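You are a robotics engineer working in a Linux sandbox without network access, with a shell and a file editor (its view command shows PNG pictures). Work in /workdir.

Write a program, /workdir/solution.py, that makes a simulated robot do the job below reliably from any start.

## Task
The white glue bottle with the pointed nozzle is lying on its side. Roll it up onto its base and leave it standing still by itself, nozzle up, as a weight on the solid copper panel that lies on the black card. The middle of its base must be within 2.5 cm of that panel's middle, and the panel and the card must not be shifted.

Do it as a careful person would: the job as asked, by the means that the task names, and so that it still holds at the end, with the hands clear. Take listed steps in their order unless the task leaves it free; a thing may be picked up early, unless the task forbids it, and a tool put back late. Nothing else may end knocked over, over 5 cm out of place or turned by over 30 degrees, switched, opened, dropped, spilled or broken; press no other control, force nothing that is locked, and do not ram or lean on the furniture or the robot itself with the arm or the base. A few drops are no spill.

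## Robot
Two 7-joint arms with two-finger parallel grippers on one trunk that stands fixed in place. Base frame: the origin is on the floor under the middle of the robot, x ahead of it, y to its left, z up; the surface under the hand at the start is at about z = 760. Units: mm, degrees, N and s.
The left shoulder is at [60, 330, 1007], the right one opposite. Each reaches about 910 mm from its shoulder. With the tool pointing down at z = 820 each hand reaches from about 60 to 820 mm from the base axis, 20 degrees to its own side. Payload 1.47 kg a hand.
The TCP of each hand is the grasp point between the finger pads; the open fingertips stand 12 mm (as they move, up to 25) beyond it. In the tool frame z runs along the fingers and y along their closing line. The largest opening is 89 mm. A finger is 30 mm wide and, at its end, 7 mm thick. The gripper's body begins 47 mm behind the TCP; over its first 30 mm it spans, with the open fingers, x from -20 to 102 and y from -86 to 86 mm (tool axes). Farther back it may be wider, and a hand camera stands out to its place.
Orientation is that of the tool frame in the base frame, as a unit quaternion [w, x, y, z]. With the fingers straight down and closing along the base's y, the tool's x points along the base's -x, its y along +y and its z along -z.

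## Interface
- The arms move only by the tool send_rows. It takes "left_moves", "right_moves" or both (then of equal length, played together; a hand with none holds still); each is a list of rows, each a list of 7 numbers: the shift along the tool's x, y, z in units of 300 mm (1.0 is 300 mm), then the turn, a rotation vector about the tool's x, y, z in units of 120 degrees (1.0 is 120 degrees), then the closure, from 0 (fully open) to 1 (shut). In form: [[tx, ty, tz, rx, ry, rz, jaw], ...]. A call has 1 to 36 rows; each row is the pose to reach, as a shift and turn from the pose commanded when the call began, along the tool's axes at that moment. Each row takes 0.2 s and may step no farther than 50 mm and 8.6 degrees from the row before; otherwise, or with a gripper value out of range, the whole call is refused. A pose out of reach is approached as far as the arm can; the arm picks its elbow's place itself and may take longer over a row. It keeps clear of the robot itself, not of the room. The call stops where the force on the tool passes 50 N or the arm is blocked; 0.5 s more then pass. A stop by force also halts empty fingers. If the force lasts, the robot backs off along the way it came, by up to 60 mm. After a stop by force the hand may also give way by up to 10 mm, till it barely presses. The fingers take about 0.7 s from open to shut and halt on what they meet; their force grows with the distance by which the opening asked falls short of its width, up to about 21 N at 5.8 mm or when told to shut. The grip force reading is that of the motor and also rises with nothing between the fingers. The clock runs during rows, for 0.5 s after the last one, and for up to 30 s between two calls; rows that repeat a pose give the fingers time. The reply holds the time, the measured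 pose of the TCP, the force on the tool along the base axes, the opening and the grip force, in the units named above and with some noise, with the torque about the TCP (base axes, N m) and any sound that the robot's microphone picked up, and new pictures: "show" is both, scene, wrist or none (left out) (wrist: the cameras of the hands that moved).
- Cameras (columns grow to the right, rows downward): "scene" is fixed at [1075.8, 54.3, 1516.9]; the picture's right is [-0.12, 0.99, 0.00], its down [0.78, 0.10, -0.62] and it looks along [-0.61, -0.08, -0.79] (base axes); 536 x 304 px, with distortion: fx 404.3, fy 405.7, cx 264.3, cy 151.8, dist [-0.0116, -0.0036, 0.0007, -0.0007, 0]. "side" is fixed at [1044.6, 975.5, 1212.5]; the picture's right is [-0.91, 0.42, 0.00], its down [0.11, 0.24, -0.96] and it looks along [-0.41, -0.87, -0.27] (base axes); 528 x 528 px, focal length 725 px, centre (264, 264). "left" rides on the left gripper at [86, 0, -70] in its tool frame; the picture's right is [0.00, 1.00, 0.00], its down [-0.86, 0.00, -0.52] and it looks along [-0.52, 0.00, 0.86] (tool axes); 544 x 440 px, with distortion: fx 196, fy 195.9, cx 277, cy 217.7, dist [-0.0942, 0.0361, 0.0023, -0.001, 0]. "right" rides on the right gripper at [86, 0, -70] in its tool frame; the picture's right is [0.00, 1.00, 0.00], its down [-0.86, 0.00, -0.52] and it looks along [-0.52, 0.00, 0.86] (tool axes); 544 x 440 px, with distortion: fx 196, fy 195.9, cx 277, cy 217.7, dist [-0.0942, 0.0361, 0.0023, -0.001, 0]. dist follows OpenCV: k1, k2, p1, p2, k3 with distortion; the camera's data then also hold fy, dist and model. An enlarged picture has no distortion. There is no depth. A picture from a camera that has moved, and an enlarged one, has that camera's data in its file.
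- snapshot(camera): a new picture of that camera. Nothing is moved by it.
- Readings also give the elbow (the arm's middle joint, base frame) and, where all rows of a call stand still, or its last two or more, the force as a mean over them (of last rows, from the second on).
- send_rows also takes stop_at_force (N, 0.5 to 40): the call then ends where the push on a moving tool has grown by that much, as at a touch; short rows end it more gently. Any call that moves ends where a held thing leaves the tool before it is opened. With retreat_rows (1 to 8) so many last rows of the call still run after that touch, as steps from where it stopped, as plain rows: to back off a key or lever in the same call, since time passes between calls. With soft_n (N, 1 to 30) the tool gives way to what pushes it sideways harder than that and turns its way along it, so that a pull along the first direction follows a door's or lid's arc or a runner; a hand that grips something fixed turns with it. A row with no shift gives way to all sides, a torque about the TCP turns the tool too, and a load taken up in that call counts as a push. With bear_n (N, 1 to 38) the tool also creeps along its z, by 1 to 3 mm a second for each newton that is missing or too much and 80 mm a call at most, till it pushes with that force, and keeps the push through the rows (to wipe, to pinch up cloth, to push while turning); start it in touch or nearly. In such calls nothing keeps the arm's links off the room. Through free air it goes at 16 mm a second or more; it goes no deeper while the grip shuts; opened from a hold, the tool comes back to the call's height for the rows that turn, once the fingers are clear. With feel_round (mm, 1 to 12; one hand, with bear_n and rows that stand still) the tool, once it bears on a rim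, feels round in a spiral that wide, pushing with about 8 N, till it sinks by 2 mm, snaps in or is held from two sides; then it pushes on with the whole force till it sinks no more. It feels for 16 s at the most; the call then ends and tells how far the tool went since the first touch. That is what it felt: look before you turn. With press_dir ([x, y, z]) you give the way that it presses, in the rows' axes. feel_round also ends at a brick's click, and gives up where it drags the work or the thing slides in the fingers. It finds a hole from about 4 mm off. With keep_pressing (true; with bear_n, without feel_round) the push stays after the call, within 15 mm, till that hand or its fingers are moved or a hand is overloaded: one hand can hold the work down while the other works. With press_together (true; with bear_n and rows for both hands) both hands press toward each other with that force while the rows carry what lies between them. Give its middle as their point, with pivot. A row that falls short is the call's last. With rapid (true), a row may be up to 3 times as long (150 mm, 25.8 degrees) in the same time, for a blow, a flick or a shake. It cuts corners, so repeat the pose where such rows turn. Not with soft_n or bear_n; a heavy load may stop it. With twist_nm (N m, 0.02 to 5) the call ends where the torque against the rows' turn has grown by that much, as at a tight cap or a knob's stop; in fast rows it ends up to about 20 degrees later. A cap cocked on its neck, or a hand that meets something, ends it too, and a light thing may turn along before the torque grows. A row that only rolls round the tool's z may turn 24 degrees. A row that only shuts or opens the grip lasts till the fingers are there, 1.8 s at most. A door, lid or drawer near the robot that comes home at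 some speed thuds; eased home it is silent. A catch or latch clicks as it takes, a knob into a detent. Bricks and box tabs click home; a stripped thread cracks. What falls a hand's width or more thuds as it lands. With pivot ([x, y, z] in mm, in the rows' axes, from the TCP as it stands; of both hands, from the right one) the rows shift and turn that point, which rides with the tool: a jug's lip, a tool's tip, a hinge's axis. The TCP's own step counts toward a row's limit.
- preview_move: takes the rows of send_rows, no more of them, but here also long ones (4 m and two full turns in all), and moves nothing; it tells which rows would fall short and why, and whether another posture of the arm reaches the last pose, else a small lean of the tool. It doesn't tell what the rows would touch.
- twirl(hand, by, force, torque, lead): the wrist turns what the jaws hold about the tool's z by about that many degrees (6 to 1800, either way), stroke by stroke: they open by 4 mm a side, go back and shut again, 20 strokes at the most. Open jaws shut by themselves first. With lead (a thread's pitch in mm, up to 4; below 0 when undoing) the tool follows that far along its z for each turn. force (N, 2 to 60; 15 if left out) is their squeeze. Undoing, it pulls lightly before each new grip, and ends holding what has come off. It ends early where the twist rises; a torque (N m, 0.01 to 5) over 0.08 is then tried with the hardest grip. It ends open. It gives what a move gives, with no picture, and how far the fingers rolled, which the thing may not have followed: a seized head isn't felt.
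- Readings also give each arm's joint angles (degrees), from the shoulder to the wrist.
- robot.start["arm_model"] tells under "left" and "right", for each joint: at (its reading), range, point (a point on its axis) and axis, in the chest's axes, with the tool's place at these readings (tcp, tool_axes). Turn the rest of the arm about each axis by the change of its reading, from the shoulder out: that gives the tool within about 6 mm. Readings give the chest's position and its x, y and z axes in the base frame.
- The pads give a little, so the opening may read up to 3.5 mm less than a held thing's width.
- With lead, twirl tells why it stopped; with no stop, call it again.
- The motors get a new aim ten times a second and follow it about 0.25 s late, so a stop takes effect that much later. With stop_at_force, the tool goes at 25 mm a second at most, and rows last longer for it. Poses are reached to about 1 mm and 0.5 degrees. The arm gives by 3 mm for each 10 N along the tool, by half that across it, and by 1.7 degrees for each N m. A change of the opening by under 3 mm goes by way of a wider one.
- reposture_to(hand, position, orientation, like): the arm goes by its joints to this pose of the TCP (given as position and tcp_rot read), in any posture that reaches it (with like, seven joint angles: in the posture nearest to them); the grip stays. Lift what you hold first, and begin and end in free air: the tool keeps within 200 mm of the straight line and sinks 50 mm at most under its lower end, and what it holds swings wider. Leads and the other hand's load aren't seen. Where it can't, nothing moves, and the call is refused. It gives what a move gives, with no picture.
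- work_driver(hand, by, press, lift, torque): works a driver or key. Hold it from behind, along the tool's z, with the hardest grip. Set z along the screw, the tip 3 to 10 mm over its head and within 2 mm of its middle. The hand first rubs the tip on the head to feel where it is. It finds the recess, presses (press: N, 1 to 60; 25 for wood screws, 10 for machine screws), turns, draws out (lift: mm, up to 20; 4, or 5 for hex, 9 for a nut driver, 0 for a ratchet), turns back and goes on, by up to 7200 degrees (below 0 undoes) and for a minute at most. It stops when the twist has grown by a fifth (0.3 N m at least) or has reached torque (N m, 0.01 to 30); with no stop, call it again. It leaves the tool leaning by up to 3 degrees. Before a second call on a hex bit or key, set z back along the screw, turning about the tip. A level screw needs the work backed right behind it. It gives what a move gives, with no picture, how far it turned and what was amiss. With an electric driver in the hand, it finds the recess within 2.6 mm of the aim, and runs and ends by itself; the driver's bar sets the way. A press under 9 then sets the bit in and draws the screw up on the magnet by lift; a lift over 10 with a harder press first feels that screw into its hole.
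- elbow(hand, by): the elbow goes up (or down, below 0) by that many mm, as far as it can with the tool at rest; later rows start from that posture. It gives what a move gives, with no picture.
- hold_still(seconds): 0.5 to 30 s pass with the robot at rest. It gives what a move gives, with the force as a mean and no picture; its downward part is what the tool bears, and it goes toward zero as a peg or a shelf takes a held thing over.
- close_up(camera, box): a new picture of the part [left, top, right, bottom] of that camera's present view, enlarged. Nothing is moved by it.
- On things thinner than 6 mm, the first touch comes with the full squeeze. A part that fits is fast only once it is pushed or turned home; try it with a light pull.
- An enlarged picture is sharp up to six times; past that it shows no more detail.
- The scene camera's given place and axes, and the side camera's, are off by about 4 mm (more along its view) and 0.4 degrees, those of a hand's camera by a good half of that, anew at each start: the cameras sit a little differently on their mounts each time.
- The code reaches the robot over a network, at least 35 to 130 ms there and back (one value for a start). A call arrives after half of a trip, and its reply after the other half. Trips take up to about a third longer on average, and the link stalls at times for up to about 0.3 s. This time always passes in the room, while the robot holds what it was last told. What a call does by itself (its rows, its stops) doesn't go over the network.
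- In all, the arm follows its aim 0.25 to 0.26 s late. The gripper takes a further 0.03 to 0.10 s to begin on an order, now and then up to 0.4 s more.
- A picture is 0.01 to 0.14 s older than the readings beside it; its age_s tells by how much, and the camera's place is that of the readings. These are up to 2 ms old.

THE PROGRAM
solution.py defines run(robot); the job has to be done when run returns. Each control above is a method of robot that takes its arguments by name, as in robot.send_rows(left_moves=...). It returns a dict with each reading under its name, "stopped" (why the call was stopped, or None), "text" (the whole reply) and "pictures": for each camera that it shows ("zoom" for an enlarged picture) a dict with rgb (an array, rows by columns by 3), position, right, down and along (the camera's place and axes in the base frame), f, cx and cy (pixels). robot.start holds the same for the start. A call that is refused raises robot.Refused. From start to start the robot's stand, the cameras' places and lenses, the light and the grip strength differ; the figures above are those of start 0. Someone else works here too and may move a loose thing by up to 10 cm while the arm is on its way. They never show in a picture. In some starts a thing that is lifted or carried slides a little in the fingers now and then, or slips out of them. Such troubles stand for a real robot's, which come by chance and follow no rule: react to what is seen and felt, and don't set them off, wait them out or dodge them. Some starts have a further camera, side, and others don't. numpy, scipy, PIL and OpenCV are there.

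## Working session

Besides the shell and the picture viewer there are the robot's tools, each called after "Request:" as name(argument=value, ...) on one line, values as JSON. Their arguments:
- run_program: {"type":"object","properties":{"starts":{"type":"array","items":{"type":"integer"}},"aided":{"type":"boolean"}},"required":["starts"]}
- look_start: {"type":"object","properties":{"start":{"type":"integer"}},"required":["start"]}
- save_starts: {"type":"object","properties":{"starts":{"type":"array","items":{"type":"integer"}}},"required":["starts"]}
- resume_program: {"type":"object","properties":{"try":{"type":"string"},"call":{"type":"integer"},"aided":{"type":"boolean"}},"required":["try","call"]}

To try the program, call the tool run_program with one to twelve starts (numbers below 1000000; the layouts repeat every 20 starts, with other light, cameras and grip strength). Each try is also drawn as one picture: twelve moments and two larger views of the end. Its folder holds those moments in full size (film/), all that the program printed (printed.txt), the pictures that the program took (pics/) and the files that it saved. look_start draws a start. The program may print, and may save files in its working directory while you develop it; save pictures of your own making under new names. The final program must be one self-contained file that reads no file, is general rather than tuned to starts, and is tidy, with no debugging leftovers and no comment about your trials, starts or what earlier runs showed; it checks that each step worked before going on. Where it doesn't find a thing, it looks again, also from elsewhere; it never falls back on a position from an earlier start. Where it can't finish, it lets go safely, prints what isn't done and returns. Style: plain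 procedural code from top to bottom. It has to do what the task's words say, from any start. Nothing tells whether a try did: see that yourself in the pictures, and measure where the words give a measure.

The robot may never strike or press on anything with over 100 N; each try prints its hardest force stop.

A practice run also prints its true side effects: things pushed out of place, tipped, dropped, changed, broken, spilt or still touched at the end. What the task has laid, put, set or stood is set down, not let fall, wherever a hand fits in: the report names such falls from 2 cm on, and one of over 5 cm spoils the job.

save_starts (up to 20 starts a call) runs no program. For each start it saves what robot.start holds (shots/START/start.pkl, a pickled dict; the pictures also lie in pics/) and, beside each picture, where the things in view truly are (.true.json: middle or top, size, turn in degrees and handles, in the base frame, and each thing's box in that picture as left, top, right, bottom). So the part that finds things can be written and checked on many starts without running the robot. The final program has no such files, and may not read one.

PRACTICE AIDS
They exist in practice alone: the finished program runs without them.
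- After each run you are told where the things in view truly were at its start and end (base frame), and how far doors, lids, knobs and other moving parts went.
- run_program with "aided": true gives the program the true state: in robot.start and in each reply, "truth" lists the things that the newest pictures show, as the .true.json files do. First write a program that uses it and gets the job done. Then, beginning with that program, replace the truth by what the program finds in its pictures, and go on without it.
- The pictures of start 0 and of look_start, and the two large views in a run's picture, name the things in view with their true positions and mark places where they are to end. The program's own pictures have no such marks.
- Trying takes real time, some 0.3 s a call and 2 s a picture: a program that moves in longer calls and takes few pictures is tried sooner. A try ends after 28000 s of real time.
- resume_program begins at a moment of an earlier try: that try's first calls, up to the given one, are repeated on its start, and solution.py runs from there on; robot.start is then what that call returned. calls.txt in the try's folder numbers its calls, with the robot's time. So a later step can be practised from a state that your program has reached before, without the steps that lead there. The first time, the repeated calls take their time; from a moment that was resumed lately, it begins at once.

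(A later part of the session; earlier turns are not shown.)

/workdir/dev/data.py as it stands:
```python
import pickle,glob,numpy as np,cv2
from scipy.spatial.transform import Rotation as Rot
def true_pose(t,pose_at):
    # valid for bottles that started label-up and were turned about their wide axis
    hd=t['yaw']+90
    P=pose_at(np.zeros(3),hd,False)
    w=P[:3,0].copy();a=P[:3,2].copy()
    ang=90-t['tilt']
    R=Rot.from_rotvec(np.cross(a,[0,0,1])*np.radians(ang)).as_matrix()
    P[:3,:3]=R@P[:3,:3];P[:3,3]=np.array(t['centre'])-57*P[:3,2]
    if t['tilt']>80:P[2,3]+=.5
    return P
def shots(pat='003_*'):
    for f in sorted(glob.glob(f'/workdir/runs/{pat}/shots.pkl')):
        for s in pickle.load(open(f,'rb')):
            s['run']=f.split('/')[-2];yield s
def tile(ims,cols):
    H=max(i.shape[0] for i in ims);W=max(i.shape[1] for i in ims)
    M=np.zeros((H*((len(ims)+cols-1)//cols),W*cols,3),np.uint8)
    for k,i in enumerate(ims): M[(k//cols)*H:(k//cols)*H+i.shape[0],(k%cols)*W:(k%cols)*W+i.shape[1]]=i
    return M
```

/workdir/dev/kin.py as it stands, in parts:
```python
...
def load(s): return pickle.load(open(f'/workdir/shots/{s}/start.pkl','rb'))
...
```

View /tmp/m.png

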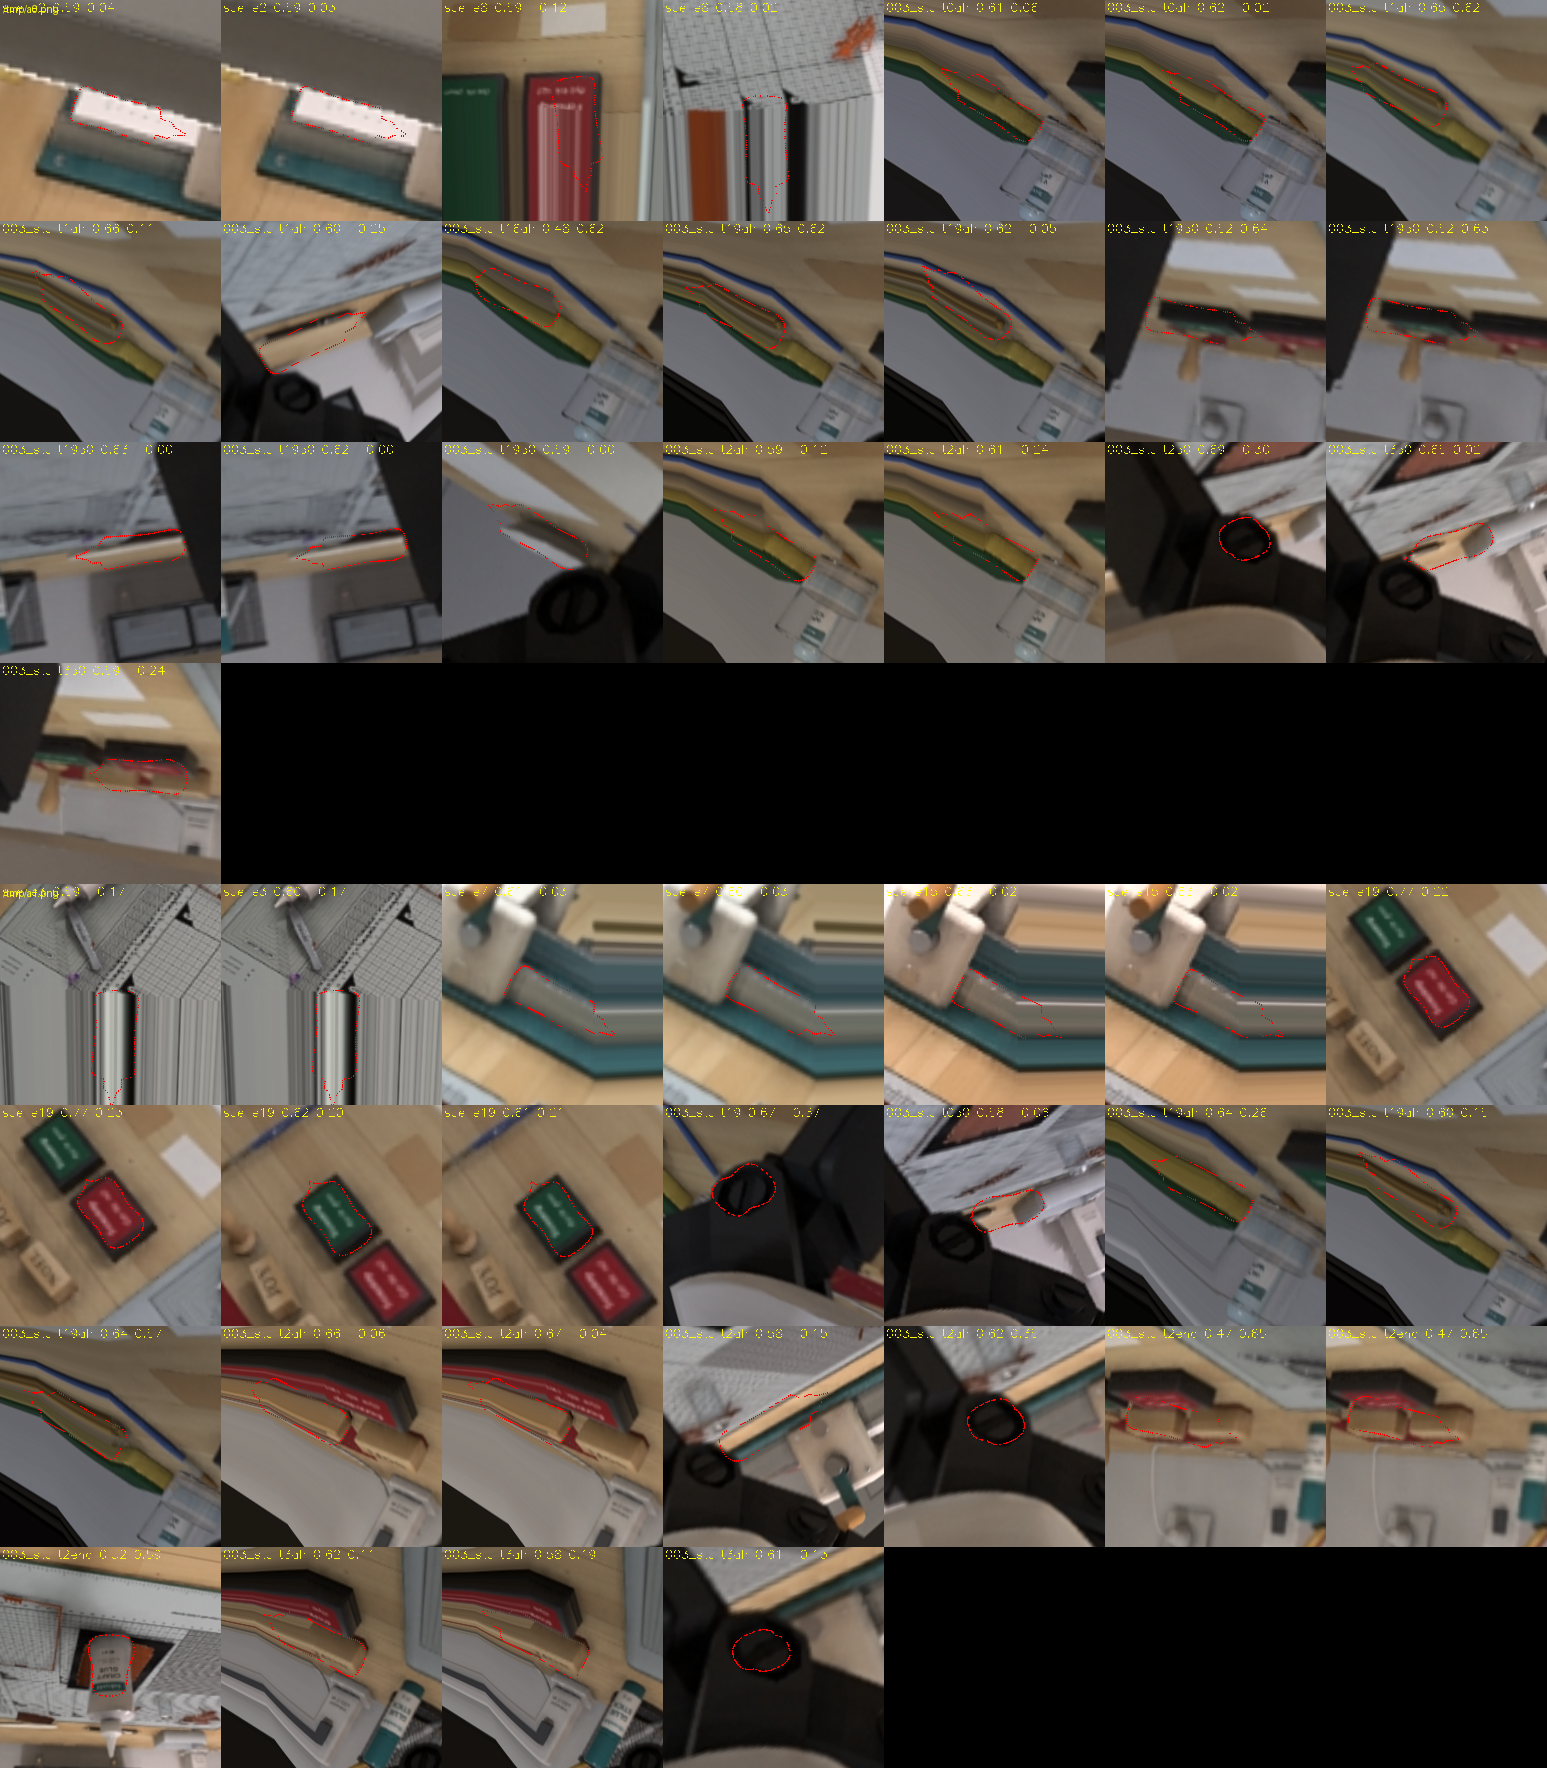

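Create /workdir/dev/main.py:
```python
"""Roll the glue bottle up onto its base and stand it on the copper panel.

The lying bottle is drawn to a bare spot where the hand has room to turn, rolled up over the edge of its base,
gripped anew and set on the panel. A new look comes before every step and decides which step is due.

Units are mm and degrees, in the base frame. A hand's pose is [x, y, z, yaw, lean]: the fingers close level and
across the yaw, and lean from straight down toward it. The bottle's pose is a 4 x 4 frame with its origin in the
middle of the base, x across the wide side and z toward the nozzle.
"""
import cv2
import numpy as np
from scipy.spatial import cKDTree
from scipy.spatial.transform import Rotation

DESK = 760.0
CRUISE = DESK + 175         # the hand travels here, clear of the standing bottle
CARRY = DESK + 19           # height of the bottle's base on its way to the panel
SKIM = 2.5                  # gap under the bottle while it is drawn or rolled
MOST_LEAN = 48              # any more would bring the hand's camera down on the desk
CARD_RADIUS = 105           # this near the panel's middle, the bottle's base may be over the card
GOOD_ENOUGH = 15
ALLOWED = 25
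ROUNDS = 45
PARKED_JOINTS = [-20, -15, 0, 115, 0, 80, -150]

# The bottle's skin, as rings: height, half width, half thickness, squareness.
RINGS = np.array([
    [0, 19.5, 13.2, 2.6], [2, 21.6, 15, 2.6], [6, 22, 16.2, 2.6], [14, 21.2, 15.7, 2.6], [24, 19.9, 14.9, 2.6],
    [34, 19.3, 14.3, 2.6], [44, 19.2, 14.3, 2.6], [56, 19.6, 14.9, 2.6], [68, 20.7, 15.5, 2.6], [81.5, 20.6, 16, 2.6],
    [84, 18.2, 13.3, 2.4], [86.5, 8.5, 8.5, 2], [97.5, 8.5, 8.5, 2], [102, 4.2, 4.2, 2], [114, 1, 1, 2]])
# The print on its label, as bars: lower edge, upper edge, half width, darkness.
BARS = [(56.5, 65.5, 15.2, 1.1), (59, 62.2, 10.2, 0.55), (48, 52, 10.3, 0.45), (40.8, 45.3, 8.3, 0.45),
        (35.3, 36.9, 6, 0.22), (32.2, 33.8, 10.3, 0.22), (22.5, 25.5, 5.7, 0.42)]
# The ways it can rest: tilt, spin about its axis, height of its middle, headings that look different.
RESTS = [(90, 90, 16, range(0, 360, 15)), (90, 0, 22, range(0, 360, 15)), (0, 90, 50, range(0, 180, 30))]
MIDDLE = np.array([0.0, 0.0, 50.0])
PIXELS_PER_MM = 2
COARSE, MEDIUM, FINE = 3.0, 1.5, 0.8


# Geometry

def unit(vector):
    return vector / np.linalg.norm(vector)


def cos(angle):
    return np.cos(np.radians(angle))


def sin(angle):
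    return np.sin(np.radians(angle))


def heading_of(vector):
    return np.degrees(np.arctan2(vector[1], vector[0]))


def nearest_turn(angle, wanted):
    return wanted + (angle - wanted + 180) % 360 - 180


def frame_of(rotation, origin):
    frame = np.eye(4)
    frame[:3, :3], frame[:3, 3] = rotation.as_matrix(), origin
    return frame


def placed(frame, points):
    return points @ frame[:3, :3].T + frame[:3, 3]


def tool_frame(pose):
    return frame_of(Rotation.from_euler('ZY', [pose[3], 180 - pose[4]], degrees=True), pose[:3])


def raised(pose, height):
    return pose + [0, 0, height, 0, 0]


def backed(pose, distance):
    return np.append(placed(tool_frame(pose), np.array([0, 0, -distance])), pose[3:])


def holding(point, place, yaw, lean):
    """The hand's pose that puts a point of the tool frame at place."""
    return np.append(place - placed(tool_frame([0, 0, 0, yaw, lean]), point), [yaw, lean])


def is_standing(bottle):
    return bottle[2, 2] > 0.7


def half_height(lying):
    return 22 * abs(lying[2, 0]) + 16 * abs(lying[2, 1])


# Pictures

def project(camera, points):
    ray = points - camera['position']
    depth = np.maximum(ray @ camera['along'], 1.0)
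    x, y = ray @ camera['right'] / depth, ray @ camera['down'] / depth
    if 'dist' in camera:
        k1, k2, p1, p2, k3 = camera['dist']
        r = np.minimum(x * x + y * y, 4.0)
        gain = 1 + r * (k1 + r * (k2 + r * k3))
        x, y = x * gain + 2 * p1 * x * y + p2 * (r + 2 * x * x), y * gain + 2 * p2 * x * y + p1 * (r + 2 * y * y)
    return np.stack([camera['cx'] + camera['f'] * x, camera['cy'] + camera.get('fy', camera['f']) * y], -1)


def sample(image, pixels):
    return cv2.remap(image, pixels.astype(np.float32), None, cv2.INTER_LINEAR, borderMode=cv2.BORDER_REPLICATE)


def blur(image, sigma):
    return cv2.GaussianBlur(image, (0, 0), sigma)


def disc(size):
    return cv2.getStructuringElement(cv2.MORPH_ELLIPSE, (size, size))


def colours_at(picture, points):
    """The colours at a grid of points, and which of them lie within the picture."""
    pixels = project(picture, points)
    inside = ((pixels >= 0) & (pixels < picture['rgb'].shape[1::-1])).all(-1)
    return sample(picture['rgb'].astype(np.float32), pixels), inside


def plan_view(picture, height):
    """The picture laid on a level plane, 2 mm to a cell: the places, their colours and which are well in view."""
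    x, y = np.mgrid[200:1000:2, -700:700:2]
    places = np.dstack([x, y, np.full(x.shape, height)])
    rgb, inside = colours_at(picture, places)
    rays = places - picture['position']
    return places, rgb, inside & (-rays[..., 2] > 0.25 * np.linalg.norm(rays, axis=-1))


def view_toward(picture, point):
    """The picture redrawn as seen straight toward point, at a fixed scale, as maps of edges, ink and whiteness."""
    along = unit(point - picture['position'])
    right = unit(np.cross(picture['down'], along))
    down = np.cross(along, right)
    steps = np.arange(-105, 105.1, 1 / PIXELS_PER_MM)
    rgb, inside = colours_at(picture, point + steps[None, :, None] * right + steps[:, None, None] * down)
    rgb = blur(rgb, 0.7)
    plain = cv2.morphologyEx(rgb, cv2.MORPH_CLOSE, disc(5))
    red, green, blue = cv2.split(blur(np.log(plain + 20), 1.0))
    gy, gx = np.gradient(np.dstack([(red + green + blue) / 3, 2 * (red - green), 2 * (blue - green)]), axis=(0, 1))
    strength = inside / ((gx * gx + gy * gy).sum(2) + 0.012 ** 2)
    ink = 1 - (rgb[..., 0] + 5) / (cv2.morphologyEx(rgb[..., 0], cv2.MORPH_CLOSE, disc(25)) + 5)
    least, most = plain.min(2), plain.max(2) + 1
    white = inside * np.interp(least / most, [0.5, 0.7], [0, 1]) * np.interp(most, [30, 60], [0, 1])
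    maps = np.dstack([(gx * gx - gy * gy).sum(2) * strength, (2 * gx * gy).sum(2) * strength, ink, white])
    return dict(position=picture['position'], right=right, down=down, along=along, cx=len(steps) // 2,
                cy=len(steps) // 2, f=PIXELS_PER_MM * np.linalg.norm(point - picture['position']),
                maps={sigma: blur(np.float32(maps), 0.8 * sigma * PIXELS_PER_MM) for sigma in (COARSE, MEDIUM, FINE)})


# Finding the bottle

def skin_points():
    angle = np.linspace(0, 360, 40, endpoint=False)
    height, wide, thick, power = RINGS.T[:, :, None]
    radius = (abs(cos(angle)) ** power + abs(sin(angle)) ** power) ** (-1 / power)
    return np.stack([wide * radius * cos(angle), thick * radius * sin(angle), height + 0 * angle], -1)


def label_points(sigma):
    """Points of the label, and the pattern of its ink there when blurred by sigma."""
    x, z = np.meshgrid(np.arange(-17, 17.1, 0.25), np.arange(19, 70.1, 0.25))
    ink = np.zeros(x.shape)
    for low, high, half, darkness in BARS:
        ink[(z >= low) & (z <= high) & (abs(x) <= half)] = darkness
    wide, thick, power = (np.interp(z, RINGS[:, 0], RINGS[:, column]) for column in (1, 2, 3))
    points = np.dstack([x, thick * (1 - (abs(x) / wide) ** power) ** (1 / power), z])
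    step = int(2 + 4 * sigma)
    ink = blur(ink, 4 * sigma)[::step, 3::step].ravel()
    return points[::step, 3::step].reshape(-1, 3), unit(ink - ink.mean())


SKIN = skin_points()
LABEL = {sigma: label_points(sigma) for sigma in (COARSE, MEDIUM, FINE)}


def outline(view, bottle, count):
    """Points of the bottle's outline in this view, in its own frame, and the doubled direction across it at each."""
    points = placed(bottle, SKIN)
    pixels = project(view, points)
    corner = pixels.min((0, 1)) - 2
    drawn = np.int32(np.rint(np.minimum(pixels - corner, 600) * 2))
    mask = np.zeros(drawn.max((0, 1))[::-1] + 4, np.uint8)
    for ring in range(len(drawn) - 1):
        cv2.fillConvexPoly(mask, cv2.convexHull(drawn[ring:ring + 2].reshape(-1, 2)), 1)
    rim = max(cv2.findContours(mask, cv2.RETR_EXTERNAL, cv2.CHAIN_APPROX_NONE)[0], key=len)[:, 0] / 2 + corner
    chosen = np.linspace(0, len(rim), count, endpoint=False).astype(int)
    dx, dy = (np.roll(rim, -6, 0) - np.roll(rim, 6, 0))[chosen].T
    angle = 2 * np.arctan2(dx, -dy)
    nearest = cKDTree(pixels.reshape(-1, 2)).query(rim[chosen])[1]
    depth = (points.reshape(-1, 3)[nearest] - view['position']) @ view['along']
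    x, y = ((rim[chosen] - [view['cx'], view['cy']]) / view['f']).T
    seen = view['position'] + depth[:, None] * (view['along'] + np.outer(x, view['right']) + np.outer(y, view['down']))
    return placed(np.linalg.inv(bottle), seen), np.stack([np.cos(angle), np.sin(angle)], -1)


def merits(view, bottle, poses, sigma):
    """How well poses close to bottle agree with the view: up to 1 for a white shape, up to 2 with the label too."""
    count = 60 if sigma == COARSE else 120
    rim, across = outline(view, bottle, count)
    label, pattern = LABEL[sigma]
    facing = np.copysign(1, (view['position'] - bottle[:3, 3]) @ bottle[:3, 1])
    points = np.vstack([rim, label * [facing, facing, 1], MIDDLE + 0.7 * (rim[::3] - MIDDLE)])
    seen = sample(view['maps'][sigma], project(view, points @ poses[:, :3, :3].mT + poses[:, None, :3, 3]))
    shape = (seen[:, :count, :2] * across).sum(2).mean(1)
    white = np.minimum(seen[:, count + len(label):, 3].mean(1) / 0.8, 1)
    ink = seen[:, count:count + len(label), 2]
    printed = ink @ pattern / np.sqrt(len(label) * (ink.var(1) + 0.04 ** 2))
    return shape * white * (1 + 2 * np.maximum(printed - 0.5, 0))


def nudged(bottle, axes, changes):
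    """The bottle shifted along, and turned about, these axes through its middle: one pose for each change."""
    poses = np.tile(bottle, (len(changes), 1, 1))
    poses[:, :3, :3] = Rotation.from_rotvec(changes[:, 3:] @ axes.T, degrees=True).as_matrix() @ bottle[:3, :3]
    poses[:, :3, 3] = placed(bottle, MIDDLE) + changes[:, :3] @ axes.T - poses[:, :3, :3] @ MIDDLE
    return poses


def refine(view, bottle, axes, spread):
    """The best merit and pose near bottle, found by drawing changes of that spread and narrowing in on the best."""
    random = np.random.default_rng(0)
    mean, root = np.zeros((1, 6)), np.eye(6)
    for sigma in [COARSE] * 3 + [MEDIUM] * 4 + [FINE] * 5:
        tries = mean + random.standard_normal((200, 6)) @ root.T
        scores = merits(view, nudged(bottle, axes, mean * spread)[0], nudged(bottle, axes, tries * spread), sigma)
        best = tries[np.argsort(0.004 * (tries ** 2).sum(1) - scores)[:20]]
        root = np.linalg.cholesky(0.75 * (best - mean).T @ (best - mean) / len(best) + 0.15 * root @ root.T)
        mean = best.mean(0, keepdims=True)
    poses = nudged(bottle, axes, mean * spread)
    return merits(view, poses[0], poses, FINE)[0], poses[0]


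def white_spots(picture):
    """Places of pale patches about as wide as the bottle, the clearest first."""
    places, rgb, seen = plan_view(picture, DESK + 25)
    pale = np.log(cv2.morphologyEx(rgb.min(2), cv2.MORPH_CLOSE, disc(7)) + 20)
    pale = cv2.morphologyEx(pale, cv2.MORPH_OPEN, disc(9))
    patch = blur(cv2.morphologyEx(pale, cv2.MORPH_TOPHAT, disc(37)), 6) * seen
    peaks = (patch == cv2.dilate(patch, disc(31))) & (patch > 0.05)
    return list(places[peaks][np.argsort(-patch[peaks]), :2])


def fit_at(picture, spot):
    """The best merit and pose of a resting bottle whose middle is near spot."""
    view = view_toward(picture, np.append(spot, DESK + 25))
    shifts = np.pad(np.mgrid[-30:31:5, -30:31:5].reshape(2, -1).T, ((0, 0), (0, 4)))
    guesses = []
    for tilt, spin, height, headings in RESTS:
        for heading in headings:
            rotation = Rotation.from_euler('ZYZ', [heading, tilt, spin], degrees=True)
            bottle = frame_of(rotation, np.append(spot, DESK + height) - rotation.apply(MIDDLE))
            poses = nudged(bottle, np.eye(3), shifts)
            scores = merits(view, bottle, poses, COARSE)
            guesses.append((scores.max(), poses[scores.argmax()]))
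    guesses.sort(key=lambda guess: -guess[0])
    fits = [refine(view, bottle, np.eye(3), [5, 5, 4, 0, 0, 20 if is_standing(bottle) else 8])
            for merit, bottle in guesses[:4] if merit > 0.3]
    return max(fits, key=lambda fit: fit[0], default=(0, None))


def find_bottle(picture, near):
    """The bottle's pose in this picture, or None. With near, only that neighbourhood is searched."""
    spots = white_spots(picture)
    if near is not None:
        spots = [near] + [spot for spot in spots if np.linalg.norm(spot - near) < 170]
    best, found = 0.62, None
    for spot in spots[:24]:
        merit, bottle = fit_at(picture, spot)
        if merit > best and abs(placed(bottle, SKIN)[..., 2].min() - DESK) < 22:
            best, found = merit, bottle
        if best > 1.1:
            break
    return found


# Finding the panel and a bare spot

def find_panel(picture, near):
    """The middle of the copper sheet that has black card all round it, or None."""
    places, rgb, seen = plan_view(picture, DESK)
    red, green, blue = cv2.split(rgb)
    warm = cv2.morphologyEx(np.uint8(seen & (red > 1.25 * blue + 12) & (red > 42)), cv2.MORPH_OPEN, disc(3))
    panels = []
    for contour in cv2.findContours(warm, cv2.RETR_LIST, cv2.CHAIN_APPROX_SIMPLE)[0]:
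        centre, size, angle = cv2.minAreaRect(contour)
        if min(size) < 25 or max(size) > 90 or cv2.contourArea(contour) < 0.45 * size[0] * size[1]:
            continue
        corners = cv2.boxPoints((centre, (size[0] + 6, size[1] + 6), angle))
        border = np.linspace(corners, np.roll(corners, 1, 0), 15)
        black = (sample(rgb.max(2), border) < 55) & (sample(np.float32(seen), border) > 0.9)
        colour = np.median(rgb[contour[:, 0, 1], contour[:, 0, 0]], axis=0)
        if black.mean() > 0.65 and colour[0] > 1.25 * colour[1] and colour[1] > 1.05 * colour[2]:
            panels.append(places[0, 0, :2] + 2 * np.array(centre[::-1]))
    return min(panels, key=lambda panel: 0 if near is None else np.linalg.norm(panel - near), default=None)


def clutter(picture, spot):
    """How far the colours round spot differ from an even surface."""
    x, y = np.mgrid[-80:81:2, -90:91:2]
    rgb, inside = colours_at(picture, np.dstack([spot[0] + x, spot[1] + y, np.full(x.shape, DESK)]))
    tone = np.log(blur(rgb, 2) + 20)[inside]
    return abs(tone - np.median(tone, axis=0)).max() + 1 - inside.mean() if inside.any() else np.inf


# Moving a hand

def new_arm(robot, hand):
    side = 1 if hand == 'left' else -1
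    arm = dict(robot=robot, hand=hand, side=side, shoulder=np.array([60.0, 330.0 * side]), jaw=0.0,
               camera_error=0.0, stage=None)
    note(arm, robot.start, 0)
    return arm


def note(arm, reply, yaw):
    """Keep the hand's readings; its yaw is counted in the turn nearest to the one given."""
    hand = arm['hand']
    frame = frame_of(Rotation.from_quat(np.roll(reply[hand + '_tcp_rot'], -1)), reply[hand + '_position'])
    yaw = nearest_turn(heading_of(frame[:, 1]) - 90, yaw)
    lean = np.degrees(np.arctan2(frame[:2, 2] @ [cos(yaw), sin(yaw)], -frame[2, 2]))
    arm.update(frame=frame, pose=np.append(frame[:3, 3], [yaw, lean]), width=reply[hand + '_width'])


def easy_yaw(arm, place):
    """The yaw that keeps the wrist away from its limits at this place."""
    return heading_of(place[:2] - arm['shoulder']) + 30 * arm['side']


def wrist_yaw(arm, place, heading):
    """The heading, counted in the turn that the wrist can make at this place."""
    return nearest_turn(heading, easy_yaw(arm, place) + 115 * arm['side'])


def path(start, goals, step, turn):
    poses = []
    for goal in goals:
        count = max(np.linalg.norm((goal - start)[:3]) / step, np.linalg.norm((goal - start)[3:]) / turn, 1)
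        poses += list(np.linspace(start, goal, int(np.ceil(count)) + 1)[1:])
        start = goal
    return poses


def moves_for(arm, poses):
    rows = []
    for pose in poses:
        change = np.linalg.inv(arm['frame']) @ tool_frame(pose)
        turn = Rotation.from_matrix(change[:3, :3]).as_rotvec(degrees=True)
        rows.append(np.concatenate([change[:3, 3] / 300, turn / 120, [arm['jaw']]]).tolist())
    return {arm['hand'] + '_moves': rows}


def move(arm, goals, step=30, **options):
    """Go through the goals, by that many mm a row. True if nothing stopped the hand."""
    poses = path(arm['pose'], goals, step, 6)
    for first in range(0, len(poses), 28):
        rows = poses[first:first + 28]
        reply = arm['robot'].send_rows(**moves_for(arm, rows), **options)
        note(arm, reply, rows[-1][3])
        if reply['stopped']:
            return False
    return True


def set_jaw(arm, jaw):
    arm['jaw'] = jaw
    move(arm, [arm['pose']])


def route(arm, goal):
    """The goals on the way to goal: by way of the cruising height, unless it is close by."""
    start = arm['pose']
    if np.linalg.norm((goal - start)[:3]) < 45 and abs(goal - start)[3:].max() < 25:
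        return [goal]
    return [np.array([x, y, max(z, CRUISE), yaw, np.clip(lean, -20, 20)]) for x, y, z, yaw, lean in (start, goal)] + [goal]


def in_reach(arm, hover, goals):
    poses = path(arm['pose'], route(arm, hover) + goals, 200, 40)
    try:
        return 'every row is in reach' in arm['robot'].preview_move(**moves_for(arm, poses))['text']
    except arm['robot'].Refused:
        return False


def parked_pose(arm):
    place = np.array([330, 430 * arm['side'], 1050])
    return np.append(place, [easy_yaw(arm, place), 0])


def park(arm):
    move(arm, route(arm, parked_pose(arm)))


def take_posture(arm):
    """Park the arm in the posture that all later moves build on."""
    pose = parked_pose(arm)
    orientation = np.roll(Rotation.from_matrix(tool_frame(pose)[:3, :3]).as_quat(), 1)
    try:
        note(arm, arm['robot'].reposture_to(hand=arm['hand'], position=pose[:3].tolist(),
                                            orientation=orientation.tolist(), like=PARKED_JOINTS), pose[3])
    except arm['robot'].Refused:
        park(arm)


# Looking

def hand_picture(arm):
    picture = arm['robot'].snapshot(camera=arm['hand'])['pictures'][arm['hand']]
    return {**picture, 'position': picture['position'] + arm['camera_error'] * picture['along']}


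def picture_from_above(arm, spot):
    ray = spot - arm['shoulder']
    place = arm['shoulder'] + unit(ray) * np.clip(np.linalg.norm(ray), 380, 680)
    move(arm, route(arm, np.append(place, [CRUISE, easy_yaw(arm, place), 20])))
    return hand_picture(arm)


def pictures_of(arm, near):
    """New pictures, each with the place to search in it: first of near, if given, then of all the desk."""
    if near is not None:
        yield picture_from_above(arm, near), near
        park(arm)
    for camera in 'scene', 'side':
        if camera in arm['robot'].start['pictures']:
            yield arm['robot'].snapshot(camera=camera)['pictures'][camera], None
    for x, y in (420, 200), (650, 330), (700, 100), (620, -130), (420, -100):
        yield picture_from_above(arm, np.array([x, y * arm['side']])), None


def look_for(arm, finder, near=None):
    for picture, place in pictures_of(arm, near):
        found = finder(picture, place)
        if found is not None:
            return found
    return None


def look_again(arm, near):
    """The bottle's pose, seen from where the hand is or else from elsewhere."""
    bottle = find_bottle(hand_picture(arm), near) if np.linalg.norm(arm['pose'][:2] - near) < 150 else None
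    return look_for(arm, find_bottle, near) if bottle is None else bottle


def choose_stage(arm):
    """A bare spot at which this hand can roll the bottle up."""
    spots = [arm['shoulder'] + reach * np.array([cos(angle), -arm['side'] * sin(angle)])
             for angle in (26, 38, 14, 2) for reach in (435, 465)]
    picture = picture_from_above(arm, spots[0])
    return min(spots, key=lambda spot: max(clutter(picture, spot), 0.4))


# Holding the bottle

def has_bottle(arm):
    return arm['jaw'] == 1 and 24 < arm['width'] < 47


def see_held(arm, held, tilt):
    """The bottle's pose in the tool frame, looked for near held with that spread of tilt; None if it is gone."""
    if not has_bottle(arm):
        return None
    expected = arm['frame'] @ held
    view = view_toward(hand_picture(arm), placed(expected, MIDDLE))
    axes = Rotation.from_euler('z', arm['pose'][3], degrees=True).as_matrix()
    merit, bottle = refine(view, expected, axes, [5, 2, 8, 0, tilt, 0])
    return np.linalg.inv(arm['frame']) @ bottle if merit > 0.3 else None


def close_on(arm, bottle):
    """Shut the fingers on the resting bottle. Gives its pose in the tool frame, or None if they missed it."""
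    set_jaw(arm, 1)
    return see_held(arm, np.linalg.inv(arm['frame']) @ bottle, 0)


def follow(arm, held):
    """The same held, unless the bottle has slid in the fingers: then its new pose there, or None if it is gone."""
    seen = see_held(arm, held, 8)
    if seen is not None and np.linalg.norm(seen[:3, 3] - held[:3, 3]) < 4.5 and seen[:3, 2] @ held[:3, 2] > cos(6):
        return held
    return seen


def upright_lean(held):
    return np.degrees(np.arctan2(-held[0, 2], -held[2, 2]))


def fingertip_drop(lean, beyond):
    """How far below the TCP the fingers end, when their tips stand that far beyond it."""
    return beyond * cos(lean) + 15 * abs(sin(lean))


def straddle(arm, bottle, grip):
    """Lower the open fingers round the lying bottle and feel the surface. Gives its height, or None if amiss."""
    if not (move(arm, [raised(grip, 40)]) and move(arm, [grip], stop_at_force=4)):
        return None
    if move(arm, [raised(grip, -32)], step=1.5, stop_at_force=3):
        return None
    level = arm['pose'][2] - fingertip_drop(grip[4], 12)
    error = level + half_height(bottle) - bottle[2, 3]
    if abs(error) > 15:
        return None
    along = arm['frame'][:3, :3] @ [-0.52, 0, 0.86]
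    if along[2] < -0.85:
        arm['camera_error'] += error / along[2]
        bottle[:3, 3] += error / along[2] * along
    move(arm, [raised(grip, level + fingertip_drop(grip[4], 24) + 3 - grip[2])])
    return level


def put_down(arm):
    """Lower what the fingers hold till it rests, let go and draw back. Gives the place where the fingers were."""
    if has_bottle(arm):
        move(arm, [raised(arm['pose'], -56)], step=1, stop_at_force=2)
        set_jaw(arm, 0.4)
    place = arm['pose'][:2]
    set_jaw(arm, 0)
    move(arm, [backed(arm['pose'], 90)], step=20)
    return place


# The three steps

def draw_goals(arm, grip, bottle, stage):
    """The hand's way to the stage: a little straight on, then turning the bottle to the heading that rolling needs."""
    heading = heading_of(bottle[:, 2])
    yaw = wrist_yaw(arm, stage, grip[3] + easy_yaw(arm, stage) - heading)
    straight = grip[:2] + (stage - grip[:2]) * 0.2
    return [np.append(straight, grip[2:]), np.append(stage, [grip[2], yaw, grip[4]])]


def draw_near(arm, bottle, grip, stage):
    """Draw the lying bottle to the stage, skimming the surface, and a little higher where it catches."""
    if straddle(arm, bottle, grip) is None:
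        return
    set_jaw(arm, 1)
    for lift in SKIM, 6, 6:
        if not has_bottle(arm):
            return
        move(arm, [raised(arm['pose'], lift)])
        goals = draw_goals(arm, raised(grip, arm['pose'][2] - grip[2]), bottle, stage)
        if move(arm, goals if lift == SKIM else goals[1:], stop_at_force=6):
            return


def rolling(point, place, yaw, first, last):
    return [holding(point, place, yaw, lean) for lean in np.linspace(first, last, 7)]


def roll_up(arm, bottle, grip, stage):
    """Roll the bottle up over the edge of its base; lay it back if it turns too far in the fingers for that."""
    level = straddle(arm, bottle, grip)
    held = None if level is None else close_on(arm, bottle)
    edge = -half_height(bottle) * bottle[2, :3]
    gap = SKIM
    for _ in range(10):
        if held is None:
            return
        upright, lean = upright_lean(held), arm['pose'][4]
        turn = (min(upright, MOST_LEAN) if upright < MOST_LEAN + 8 else upright - 90) - lean
        if abs(turn) < 1.5:
            return
        point = placed(held, edge)
        place = np.append(placed(arm['frame'], point)[:2], level + gap)
        if not move(arm, rolling(point, place, grip[3], lean, lean + np.clip(turn, -32, 32)), stop_at_force=4):
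            gap += 2
        held = follow(arm, held)


def stations(arm, start, yaw, panel):
    """Places and yaws on the way to the panel, close together wherever a sagging bottle could drag the card."""
    start, end = np.append(start, yaw), np.append(panel, easy_yaw(arm, panel))
    whole = left = np.linalg.norm((end - start)[:2])
    way = [start]
    while left > 0:
        left = max(left - np.clip(left - CARD_RADIUS, 6, 40), 0)
        way.append(end + (start - end) * left / whole)
    return way


def carry(arm, bottle, grip, panel):
    """Take the standing bottle to the panel's middle, low, and see after every short move that it has not slid."""
    if not (move(arm, [backed(grip, 90)]) and move(arm, [grip], stop_at_force=3)):
        return
    held = close_on(arm, bottle)
    if held is None:
        return
    way = stations(arm, placed(arm['frame'], held[:3, 3])[:2], grip[3], panel)
    index, height = 0, CARRY
    for _ in range(2 * len(way)):
        x, y, yaw = way[index]
        lean = min(upright_lean(held), MOST_LEAN)
        free = move(arm, [holding(held[:3, 3], np.array([x, y, height]), yaw, lean)], stop_at_force=3)
        before, held = held, follow(arm, held)
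        if held is None or np.linalg.inv(held)[2, 3] > 85 or not 15 < upright_lean(held) < MOST_LEAN + 6:
            return
        if index == len(way) - 1 and free:
            return
        if held is before and free:
            index += 1
        elif held is before:
            height += 4


# Choosing the step

def lying_grip(arm, bottle, lean, flipped):
    """A grip on the lying bottle's waist, with the fingers leaning toward the nozzle, or the base if below 0."""
    x, y, z = placed(bottle, np.array([0, 0, 43 - 15 * sin(lean) / cos(lean)]))
    yaw = wrist_yaw(arm, np.array([x, y]), heading_of(bottle[:, 2]) + 180 * flipped)
    return np.array([x, y, z - half_height(bottle) + fingertip_drop(lean, 24) + 3, yaw, -lean if flipped else lean])


def plan_lying(arm, bottle, stage):
    """The step, the pose to look from and the grip for a lying bottle, or None if it is out of this hand's reach."""
    grip = lying_grip(arm, bottle, -45, False)
    if np.linalg.norm(placed(bottle, MIDDLE)[:2] - stage) < 45:
        edge = bottle[:3, 3] - [0, 0, half_height(bottle)]
        goals = rolling(placed(np.linalg.inv(tool_frame(grip)), edge), edge, grip[3], -45, 45)
        if in_reach(arm, raised(grip, 40), [raised(grip, -15)] + goals):
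            return roll_up, raised(grip, 40), grip
    for lean, flipped in [(lean, False) for lean in (10, 20, 25, 0, -20)] + [(lean, True) for lean in (10, 25, 40, -15)]:
        grip = lying_grip(arm, bottle, lean, flipped)
        if in_reach(arm, raised(grip, 40), [raised(grip, -15)] + draw_goals(arm, grip, bottle, stage)):
            return draw_near, raised(grip, 40), grip
    return None


def plan_standing(arm, bottle, panel):
    """The same for a standing bottle. A grip that faces one of its wide sides is liked best."""
    base = bottle[:3, 3]
    point = placed(np.linalg.inv(tool_frame([0, 0, 0, 0, 40])), np.array([7, 0, -55]))
    end = holding(point, np.append(panel, CARRY), easy_yaw(arm, panel), 40)
    choices = [(wrist_yaw(arm, base, heading_of(bottle[:, 1]) + turn), turn % 180) for turn in (0, 90, 180, 270)]
    for yaw, _ in sorted(choices, key=lambda choice: abs(choice[0] - easy_yaw(arm, base)) + choice[1] / 2):
        grip = holding(point, base, yaw, 40)
        if in_reach(arm, backed(grip, 90), [grip, end, raised(end, -20)]):
            return carry, backed(grip, 90), grip
    return None


def do_job(arms):
    """Look, take the step that is due, and look again. Gives what is not done, or None. arms[0] is the one at work."""
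    panel = look_for(arms[0], find_panel)
    if panel is None:
        return 'the copper panel was not found'
    bottle = look_for(arms[0], find_bottle)
    if bottle is not None and bottle[1, 3] * arms[0]['side'] < 0:
        park(arms[0])
        arms.reverse()
    panel_is_fresh = False
    for _ in range(ROUNDS):
        if bottle is None:
            return 'the glue bottle was not found'
        arm, near = arms[0], placed(bottle, MIDDLE)[:2]
        if is_standing(bottle):
            if not panel_is_fresh:
                panel, panel_is_fresh = look_for(arm, find_panel, panel), True
            if panel is None:
                return 'the copper panel was not found again'
            if np.linalg.norm(near - panel) < GOOD_ENOUGH:
                return None
            goal, plan = panel, plan_standing(arm, bottle, panel)
        else:
            if arm['stage'] is None:
                arm['stage'] = choose_stage(arm)
            goal, plan = arm['stage'], plan_lying(arm, bottle, arm['stage'])
        if plan is None:
            park(arm)
            arms.reverse()
        else:
            step, hover, grip = plan
            if abs(hover - arm['pose']).max() > 8:
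                move(arm, route(arm, hover))
            else:
                step(arm, bottle, grip, goal)
                near, panel_is_fresh = put_down(arm), False
        bottle = look_again(arms[0], near)
    return 'the bottle could not be stood on the middle of the panel'


def run(robot):
    arms = [new_arm(robot, 'right'), new_arm(robot, 'left')]
    for arm in arms[::-1]:
        take_posture(arm)
    try:
        problem = do_job(arms)
    except robot.Refused as refusal:
        problem = f'the robot refused a move ({refusal})'
    if arms[0]['jaw'] > 0:
        put_down(arms[0])
    park(arms[0])
    print(f'Not done: {problem}.' if problem else 'The glue bottle stands on the copper panel.')
```

```text
New file created successfully at /workdir/dev/main.py
```

```bash
cd /workdir/dev; cat > t7.py <<'E'
import sys,time,json,glob,pickle
import numpy as np,cv2
import main as m
from data import *
from vis import pose_at
cv2.setNumThreads(1)
np.set_printoptions(precision=0,suppress=True)
def cases():
    for s in range(20):
        d=pickle.load(open(f'/workdir/shots/{s}/start.pkl','rb'))
        th=json.load(open(glob.glob(f'/workdir/shots/{s}/pics/*scene.true.json')[0]))['things']
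        t=[t for t in th if t['name']=='craft glue bottle'][0];p=[t for t in th if t['name']=='copper spacer panel'][0]
        for cam in('scene','side'):yield f'{cam}{s}',d['pictures'][cam],true_pose(t,pose_at),p,None
    for s in shots():
        T=true_pose(s['bottle'],pose_at)
        if s['name'] in('a0','ah','b0','bh','end'):yield s['run']+s['name'],s['pics']['right'],T,s['panel'],None if s['name']=='a0' else s['tcp'][:2]+([70,0] if s['name']=='end' else 0)
for name,pic,T,p,near in list(cases())[int(sys.argv[1])::2]:
    t=time.time();B=m.find_bottle(pic,near);t1=time.time();P=m.find_panel(pic,None)
    if B is not None:
        mer=m.merits(m.view_toward(pic,m.placed(B,m.MIDDLE)),B,B[None],m.FINE)[0]
    print(name,'%.1fs'%(t1-t),None if B is None else '%s ang %.0f roll %.1f merit %.2f'%(m.placed(B,m.MIDDLE)-m.placed(T,m.MIDDLE),np.degrees(np.arccos(min(1,B[:3,2]@T[:3,2]))),abs(B[:3,0]@T[:3,0]),mer),'| panel',None if P is None else P-p['centre'][:2],flush=True)
E
export OMP_NUM_THREADS=1 OPENBLAS_NUM_THREADS=1; timeout 560 python3 t7.py 0 > /tmp/o0 & timeout 560 python3 t7.py 1 > /tmp/o1; wait; cat /tmp/o0 /tmp/o1
```

```text
scene0 3.0s [-3. -6. -6.] ang 0 roll 1.0 merit 1.46 | panel None
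scene1 1.9s [ -1.  -5. -12.] ang 1 roll 1.0 merit 1.51 | panel [-2. -1.]
scene2 7.4s [-4. 11. -9.] ang 0 roll 1.0 merit 1.36 | panel [-5. 10.]
scene3 4.4s [ -4.  -9. -10.] ang 0 roll 1.0 merit 1.42 | panel [-1. -4.]
scene4 3.4s [-15.  -4.  -5.] ang 1 roll 1.0 merit 1.23 | panel [-14.   0.]
scene5 2.0s [-2. -7. -8.] ang 1 roll 1.0 merit 1.41 | panel [-2. -3.]
scene6 11.6s [-9. -3. -9.] ang 0 roll 1.0 merit 1.34 | panel [-8. -5.]
scene7 6.5s [-3.  5. -4.] ang 0 roll 1.0 merit 1.11 | panel [-5. 10.]
scene8 4.4s [-8.  0. -7.] ang 0 roll 1.0 merit 1.31 | panel [-8.  2.]
scene9 3.2s [-1. -3. -3.] ang 1 roll 1.0 merit 1.39 | panel [-5. -0.]
scene10 6.1s [-16.  10. -12.] ang 0 roll 1.0 merit 1.28 | panel [-14.   5.]
scene11 6.7s [ -1. -12.  -7.] ang 1 roll 1.0 merit 1.31 | panel [-3. -5.]
scene12 6.5s [ 1.  7. -5.] ang 1 roll 1.0 merit 1.37 | panel [-0. 12.]
scene13 11.4s [-5. 11. -8.] ang 0 roll 1.0 merit 1.27 | panel None
scene14 3.6s [-0. -7. -6.] ang 1 roll 1.0 merit 1.40 | panel [-0. -2.]
scene15 9.3s [ 1.  0. -7.] ang 0 roll 1.0 merit 1.25 | panel [ 2. -1.]
scene16 15.4s [-8. -3. -5.] ang 0 roll 1.0 merit 1.22 | panel None
scene17 5.0s [-11.  -9.  -5.] ang 1 roll 1.0 merit 1.38 | panel [-12.  -6.]
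scene18 3.4s [-17.  -4.  -3.] ang 0 roll 1.0 merit 1.39 | panel None
scene19 4.2s [ -2. -17.  -6.] ang 0 roll 1.0 merit 1.43 | panel [ -1. -11.]
003_start0a0 7.6s [ 6. -2. -8.] ang 0 roll 1.0 merit 1.57 | panel [3. 2.]
003_start0b0 1.0s [ 4.  0. -5.] ang 1 roll 1.0 merit 1.74 | panel [11.  6.]
003_start0end 1.4s [ 7.  1. -5.] ang 0 roll 1.0 merit 1.45 | panel [9. 4.]
003_start1ah 5.8s [-1. -1. -2.] ang 0 roll 1.0 merit 0.76 | panel None
003_start16a0 5.3s [ 9. -6. -9.] ang 0 roll 1.0 merit 1.26 | panel [ 4. -2.]
003_start16ah 1.0s [ 6. -3. -3.] ang 0 roll 1.0 merit 1.46 | panel None
003_start16bh 1.3s [-1. -2. -6.] ang 0 roll 1.0 merit 1.78 | panel None
003_start19a0 7.0s [ 0. -2.  1.] ang 0 roll 1.0 merit 1.31 | panel [3. 8.]
003_start19ah 0.9s [-5.  1.  2.] ang 1 roll 1.0 merit 1.55 | panel None
003_start19b0 1.0s [-6.  1.  2.] ang 0 roll 1.0 merit 1.74 | panel None
003_start19end 1.4s [-5. -1. -2.] ang 0 roll 1.0 merit 1.46 | panel [2. 2.]
003_start2ah 1.7s [ 8. -1. -7.] ang 2 roll 1.0 merit 1.58 | panel None
003_start2b0 0.9s [ 7. -0. -6.] ang 0 roll 1.0 merit 1.72 | panel None
003_start2end 1.3s [10.  1. -5.] ang 0 roll 1.0 merit 1.36 | panel None
003_start3ah 6.2s [ 5.  2. -7.] ang 1 roll 1.0 merit 1.01 | panel None
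003_start3b0 1.2s [ 4. -1. -3.] ang 0 roll 1.0 merit 1.72 | panel None
003_start3end 1.5s [ 6.  1. -3.] ang 0 roll 1.0 merit 1.43 | panel [11.  2.]
side0 15.8s [-12. -37.  -9.] ang 0 roll 1.0 merit 0.91 | panel [ -9. -17.]
side1 1.5s [ 1. -3. -1.] ang 0 roll 1.0 merit 1.16 | panel [-4.  3.]
side2 2.2s [ -7. -22.  -9.] ang 1 roll 1.0 merit 1.24 | panel [-6. -7.]
side3 17.8s [16. 16. -7.] ang 3 roll 1.0 merit 0.80 | panel [12. 17.]
side4 14.1s [ -2. -34.  -9.] ang 2 roll 1.0 merit 0.99 | panel [ -2. -13.]
side5 1.2s [-2.  1. -4.] ang 0 roll 1.0 merit 1.33 | panel [-4.  5.]
side6 5.8s [17. -9. -7.] ang 1 roll 1.0 merit 1.15 | panel [12. -3.]
side7 15.1s [ -5. -18.  -5.] ang 0 roll 1.0 merit 0.89 | panel [ -6. -13.]
side8 1.8s [ -9. -36.  -8.] ang 1 roll 1.0 merit 1.10 | panel [ -9. -18.]
side9 17.8s [  6. -11. -10.] ang 1 roll 1.0 merit 1.07 | panel [8. 3.]
side10 19.9s [-14. -26.  -7.] ang 2 roll 1.0 merit 0.78 | panel [-11.  -8.]
side11 17.5s [-9. 13. -5.] ang 0 roll 1.0 merit 0.77 | panel [-11.  17.]
side12 2.0s [ -2. -27.  -8.] ang 1 roll 1.0 merit 1.32 | panel [ -5. -13.]
side13 14.2s [ -3. -28. -10.] ang 3 roll 1.0 merit 0.85 | panel [-4. -6.]
side14 2.5s [ -2. -22. -10.] ang 1 roll 1.0 merit 1.24 | panel [ 0. -7.]
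side15 12.9s [-16. -35.  -9.] ang 1 roll 1.0 merit 0.97 | panel [-13. -15.]
side16 14.0s [-13. -36.  -8.] ang 1 roll 1.0 merit 0.89 | panel [-11. -13.]
side17 17.5s [-3. 12. -9.] ang 1 roll 1.0 merit 0.91 | panel [-2.  3.]
side18 14.5s [-1. 16. -4.] ang 1 roll 1.0 merit 0.98 | panel [-5. 24.]
side19 14.1s [-1.  3. -3.] ang 0 roll 1.0 merit 1.03 | panel [-3.  8.]
003_start0ah 1.5s [ 5.  0. -5.] ang 0 roll 1.0 merit 1.46 | panel None
003_start0bh 2.0s [-3.  2. -6.] ang 1 roll 1.0 merit 1.74 | panel None
003_start1a0 23.6s [ 3. -5. -3.] ang 1 roll 1.0 merit 1.06 | panel [3. 1.]
003_start1ah 1.0s [-0. -2. -1.] ang 0 roll 1.0 merit 1.46 | panel None
003_start16ah 1.8s [ 5. -3. -4.] ang 0 roll 1.0 merit 1.21 | panel None
003_start16b0 1.0s [ 5. -3. -3.] ang 1 roll 1.0 merit 1.73 | panel None
003_start16end 1.4s [ 8. -1. -2.] ang 0 roll 1.0 merit 1.43 | panel [13.  1.]
003_start19ah 2.2s [-5.  1.  2.] ang 1 roll 1.0 merit 1.23 | panel None
003_start19ah 1.0s [-5.  1.  2.] ang 1 roll 1.0 merit 1.51 | panel None
003_start19bh 1.4s [-2.  0.  5.] ang 0 roll 1.0 merit 1.79 | panel None
003_start2a0 4.1s [  7.  -2. -10.] ang 0 roll 1.0 merit 1.21 | panel [ 2. -1.]
003_start2ah 0.9s [ 7.  3. -7.] ang 1 roll 1.0 merit 1.43 | panel [6. 3.]
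003_start2bh 1.3s [-4.  1. -9.] ang 0 roll 1.0 merit 1.74 | panel None
003_start3a0 6.8s [ 5. -3. -8.] ang 0 roll 1.0 merit 1.51 | panel [2. 1.]
003_start3ah 1.0s [ 5.  2. -3.] ang 0 roll 1.0 merit 1.43 | panel [ 5. 11.]
003_start3bh 1.4s [-2. -1. -5.] ang 0 roll 1.0 merit 1.76 | panel None
```

```bash
cd /workdir/dev; cat > t8.py <<'E'
import pickle,json,glob,numpy as np,cv2,main as m
from data import *
from PIL import Image
ims=[]
for s in (0,13,16,18,2,17):
    d=pickle.load(open(f'/workdir/shots/{s}/start.pkl','rb'));pic=d['pictures']['scene']
    th=json.load(open(glob.glob(f'/workdir/shots/{s}/pics/*scene.true.json')[0]))['things'];p=[t for t in th if t['name']=='copper spacer panel'][0]['centre']
    pl,rgb,seen=m.plan_view(pic,760.);i,j=int((p[0]-200)/2),int((p[1]+700)/2)
    c=rgb[i-55:i+55,j-55:j+55];r,g,b=cv2.split(c)
    print(s,[tuple(int(v) for v in x) for x in c[55,15:60:3]])
    w=np.uint8((r>1.25*b+12)&(r>42))*255
    ims+=[cv2.resize(c.astype(np.uint8),None,fx=2.4,fy=2.4),cv2.resize(np.dstack([w]*3),None,fx=2.4,fy=2.4)]
Image.fromarray(tile(ims,6)).save('/tmp/a.png')
E
python3 t8.py
```

```text
0 [(171, 173, 181), (166, 167, 173), (154, 155, 162), (183, 161, 154), (134, 117, 111), (51, 35, 38), (83, 43, 29), (255, 211, 159), (254, 212, 157), (255, 212, 158), (255, 211, 156), (254, 210, 155), (255, 208, 154), (254, 205, 149), (255, 200, 144)]
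13 [(156, 152, 154), (161, 156, 159), (159, 154, 157), (155, 150, 153), (141, 135, 138), (122, 115, 115), (129, 121, 121), (68, 62, 61), (42, 24, 18), (95, 53, 38), (94, 39, 19), (94, 37, 16), (92, 36, 15), (93, 37, 16), (91, 37, 15)]
16 [(170, 175, 181), (172, 177, 183), (166, 168, 173), (167, 158, 157), (146, 140, 141), (55, 56, 58), (54, 33, 26), (121, 66, 43), (120, 57, 31), (115, 56, 30), (110, 52, 27), (105, 49, 25), (98, 46, 23), (93, 44, 21), (87, 39, 18)]
18 [(148, 150, 154), (157, 159, 163), (157, 157, 161), (175, 156, 147), (126, 108, 100), (53, 40, 41), (52, 21, 13), (254, 206, 154), (255, 198, 141), (255, 191, 133), (255, 181, 120), (255, 168, 106), (253, 151, 88), (253, 133, 74), (242, 123, 68)]
2 [(136, 137, 136), (132, 133, 133), (136, 136, 136), (138, 138, 138), (120, 119, 119), (118, 113, 111), (112, 105, 104), (50, 48, 47), (23, 11, 6), (85, 44, 27), (100, 42, 19), (99, 42, 19), (97, 41, 18), (95, 40, 18), (94, 40, 17)]
17 [(110, 117, 125), (121, 127, 135), (122, 126, 131), (104, 101, 104), (53, 56, 60), (14, 14, 14), (88, 58, 46), (80, 37, 18), (82, 38, 18), (84, 39, 20), (84, 39, 18), (85, 39, 19), (86, 40, 20), (86, 41, 21), (87, 41, 20)]
```

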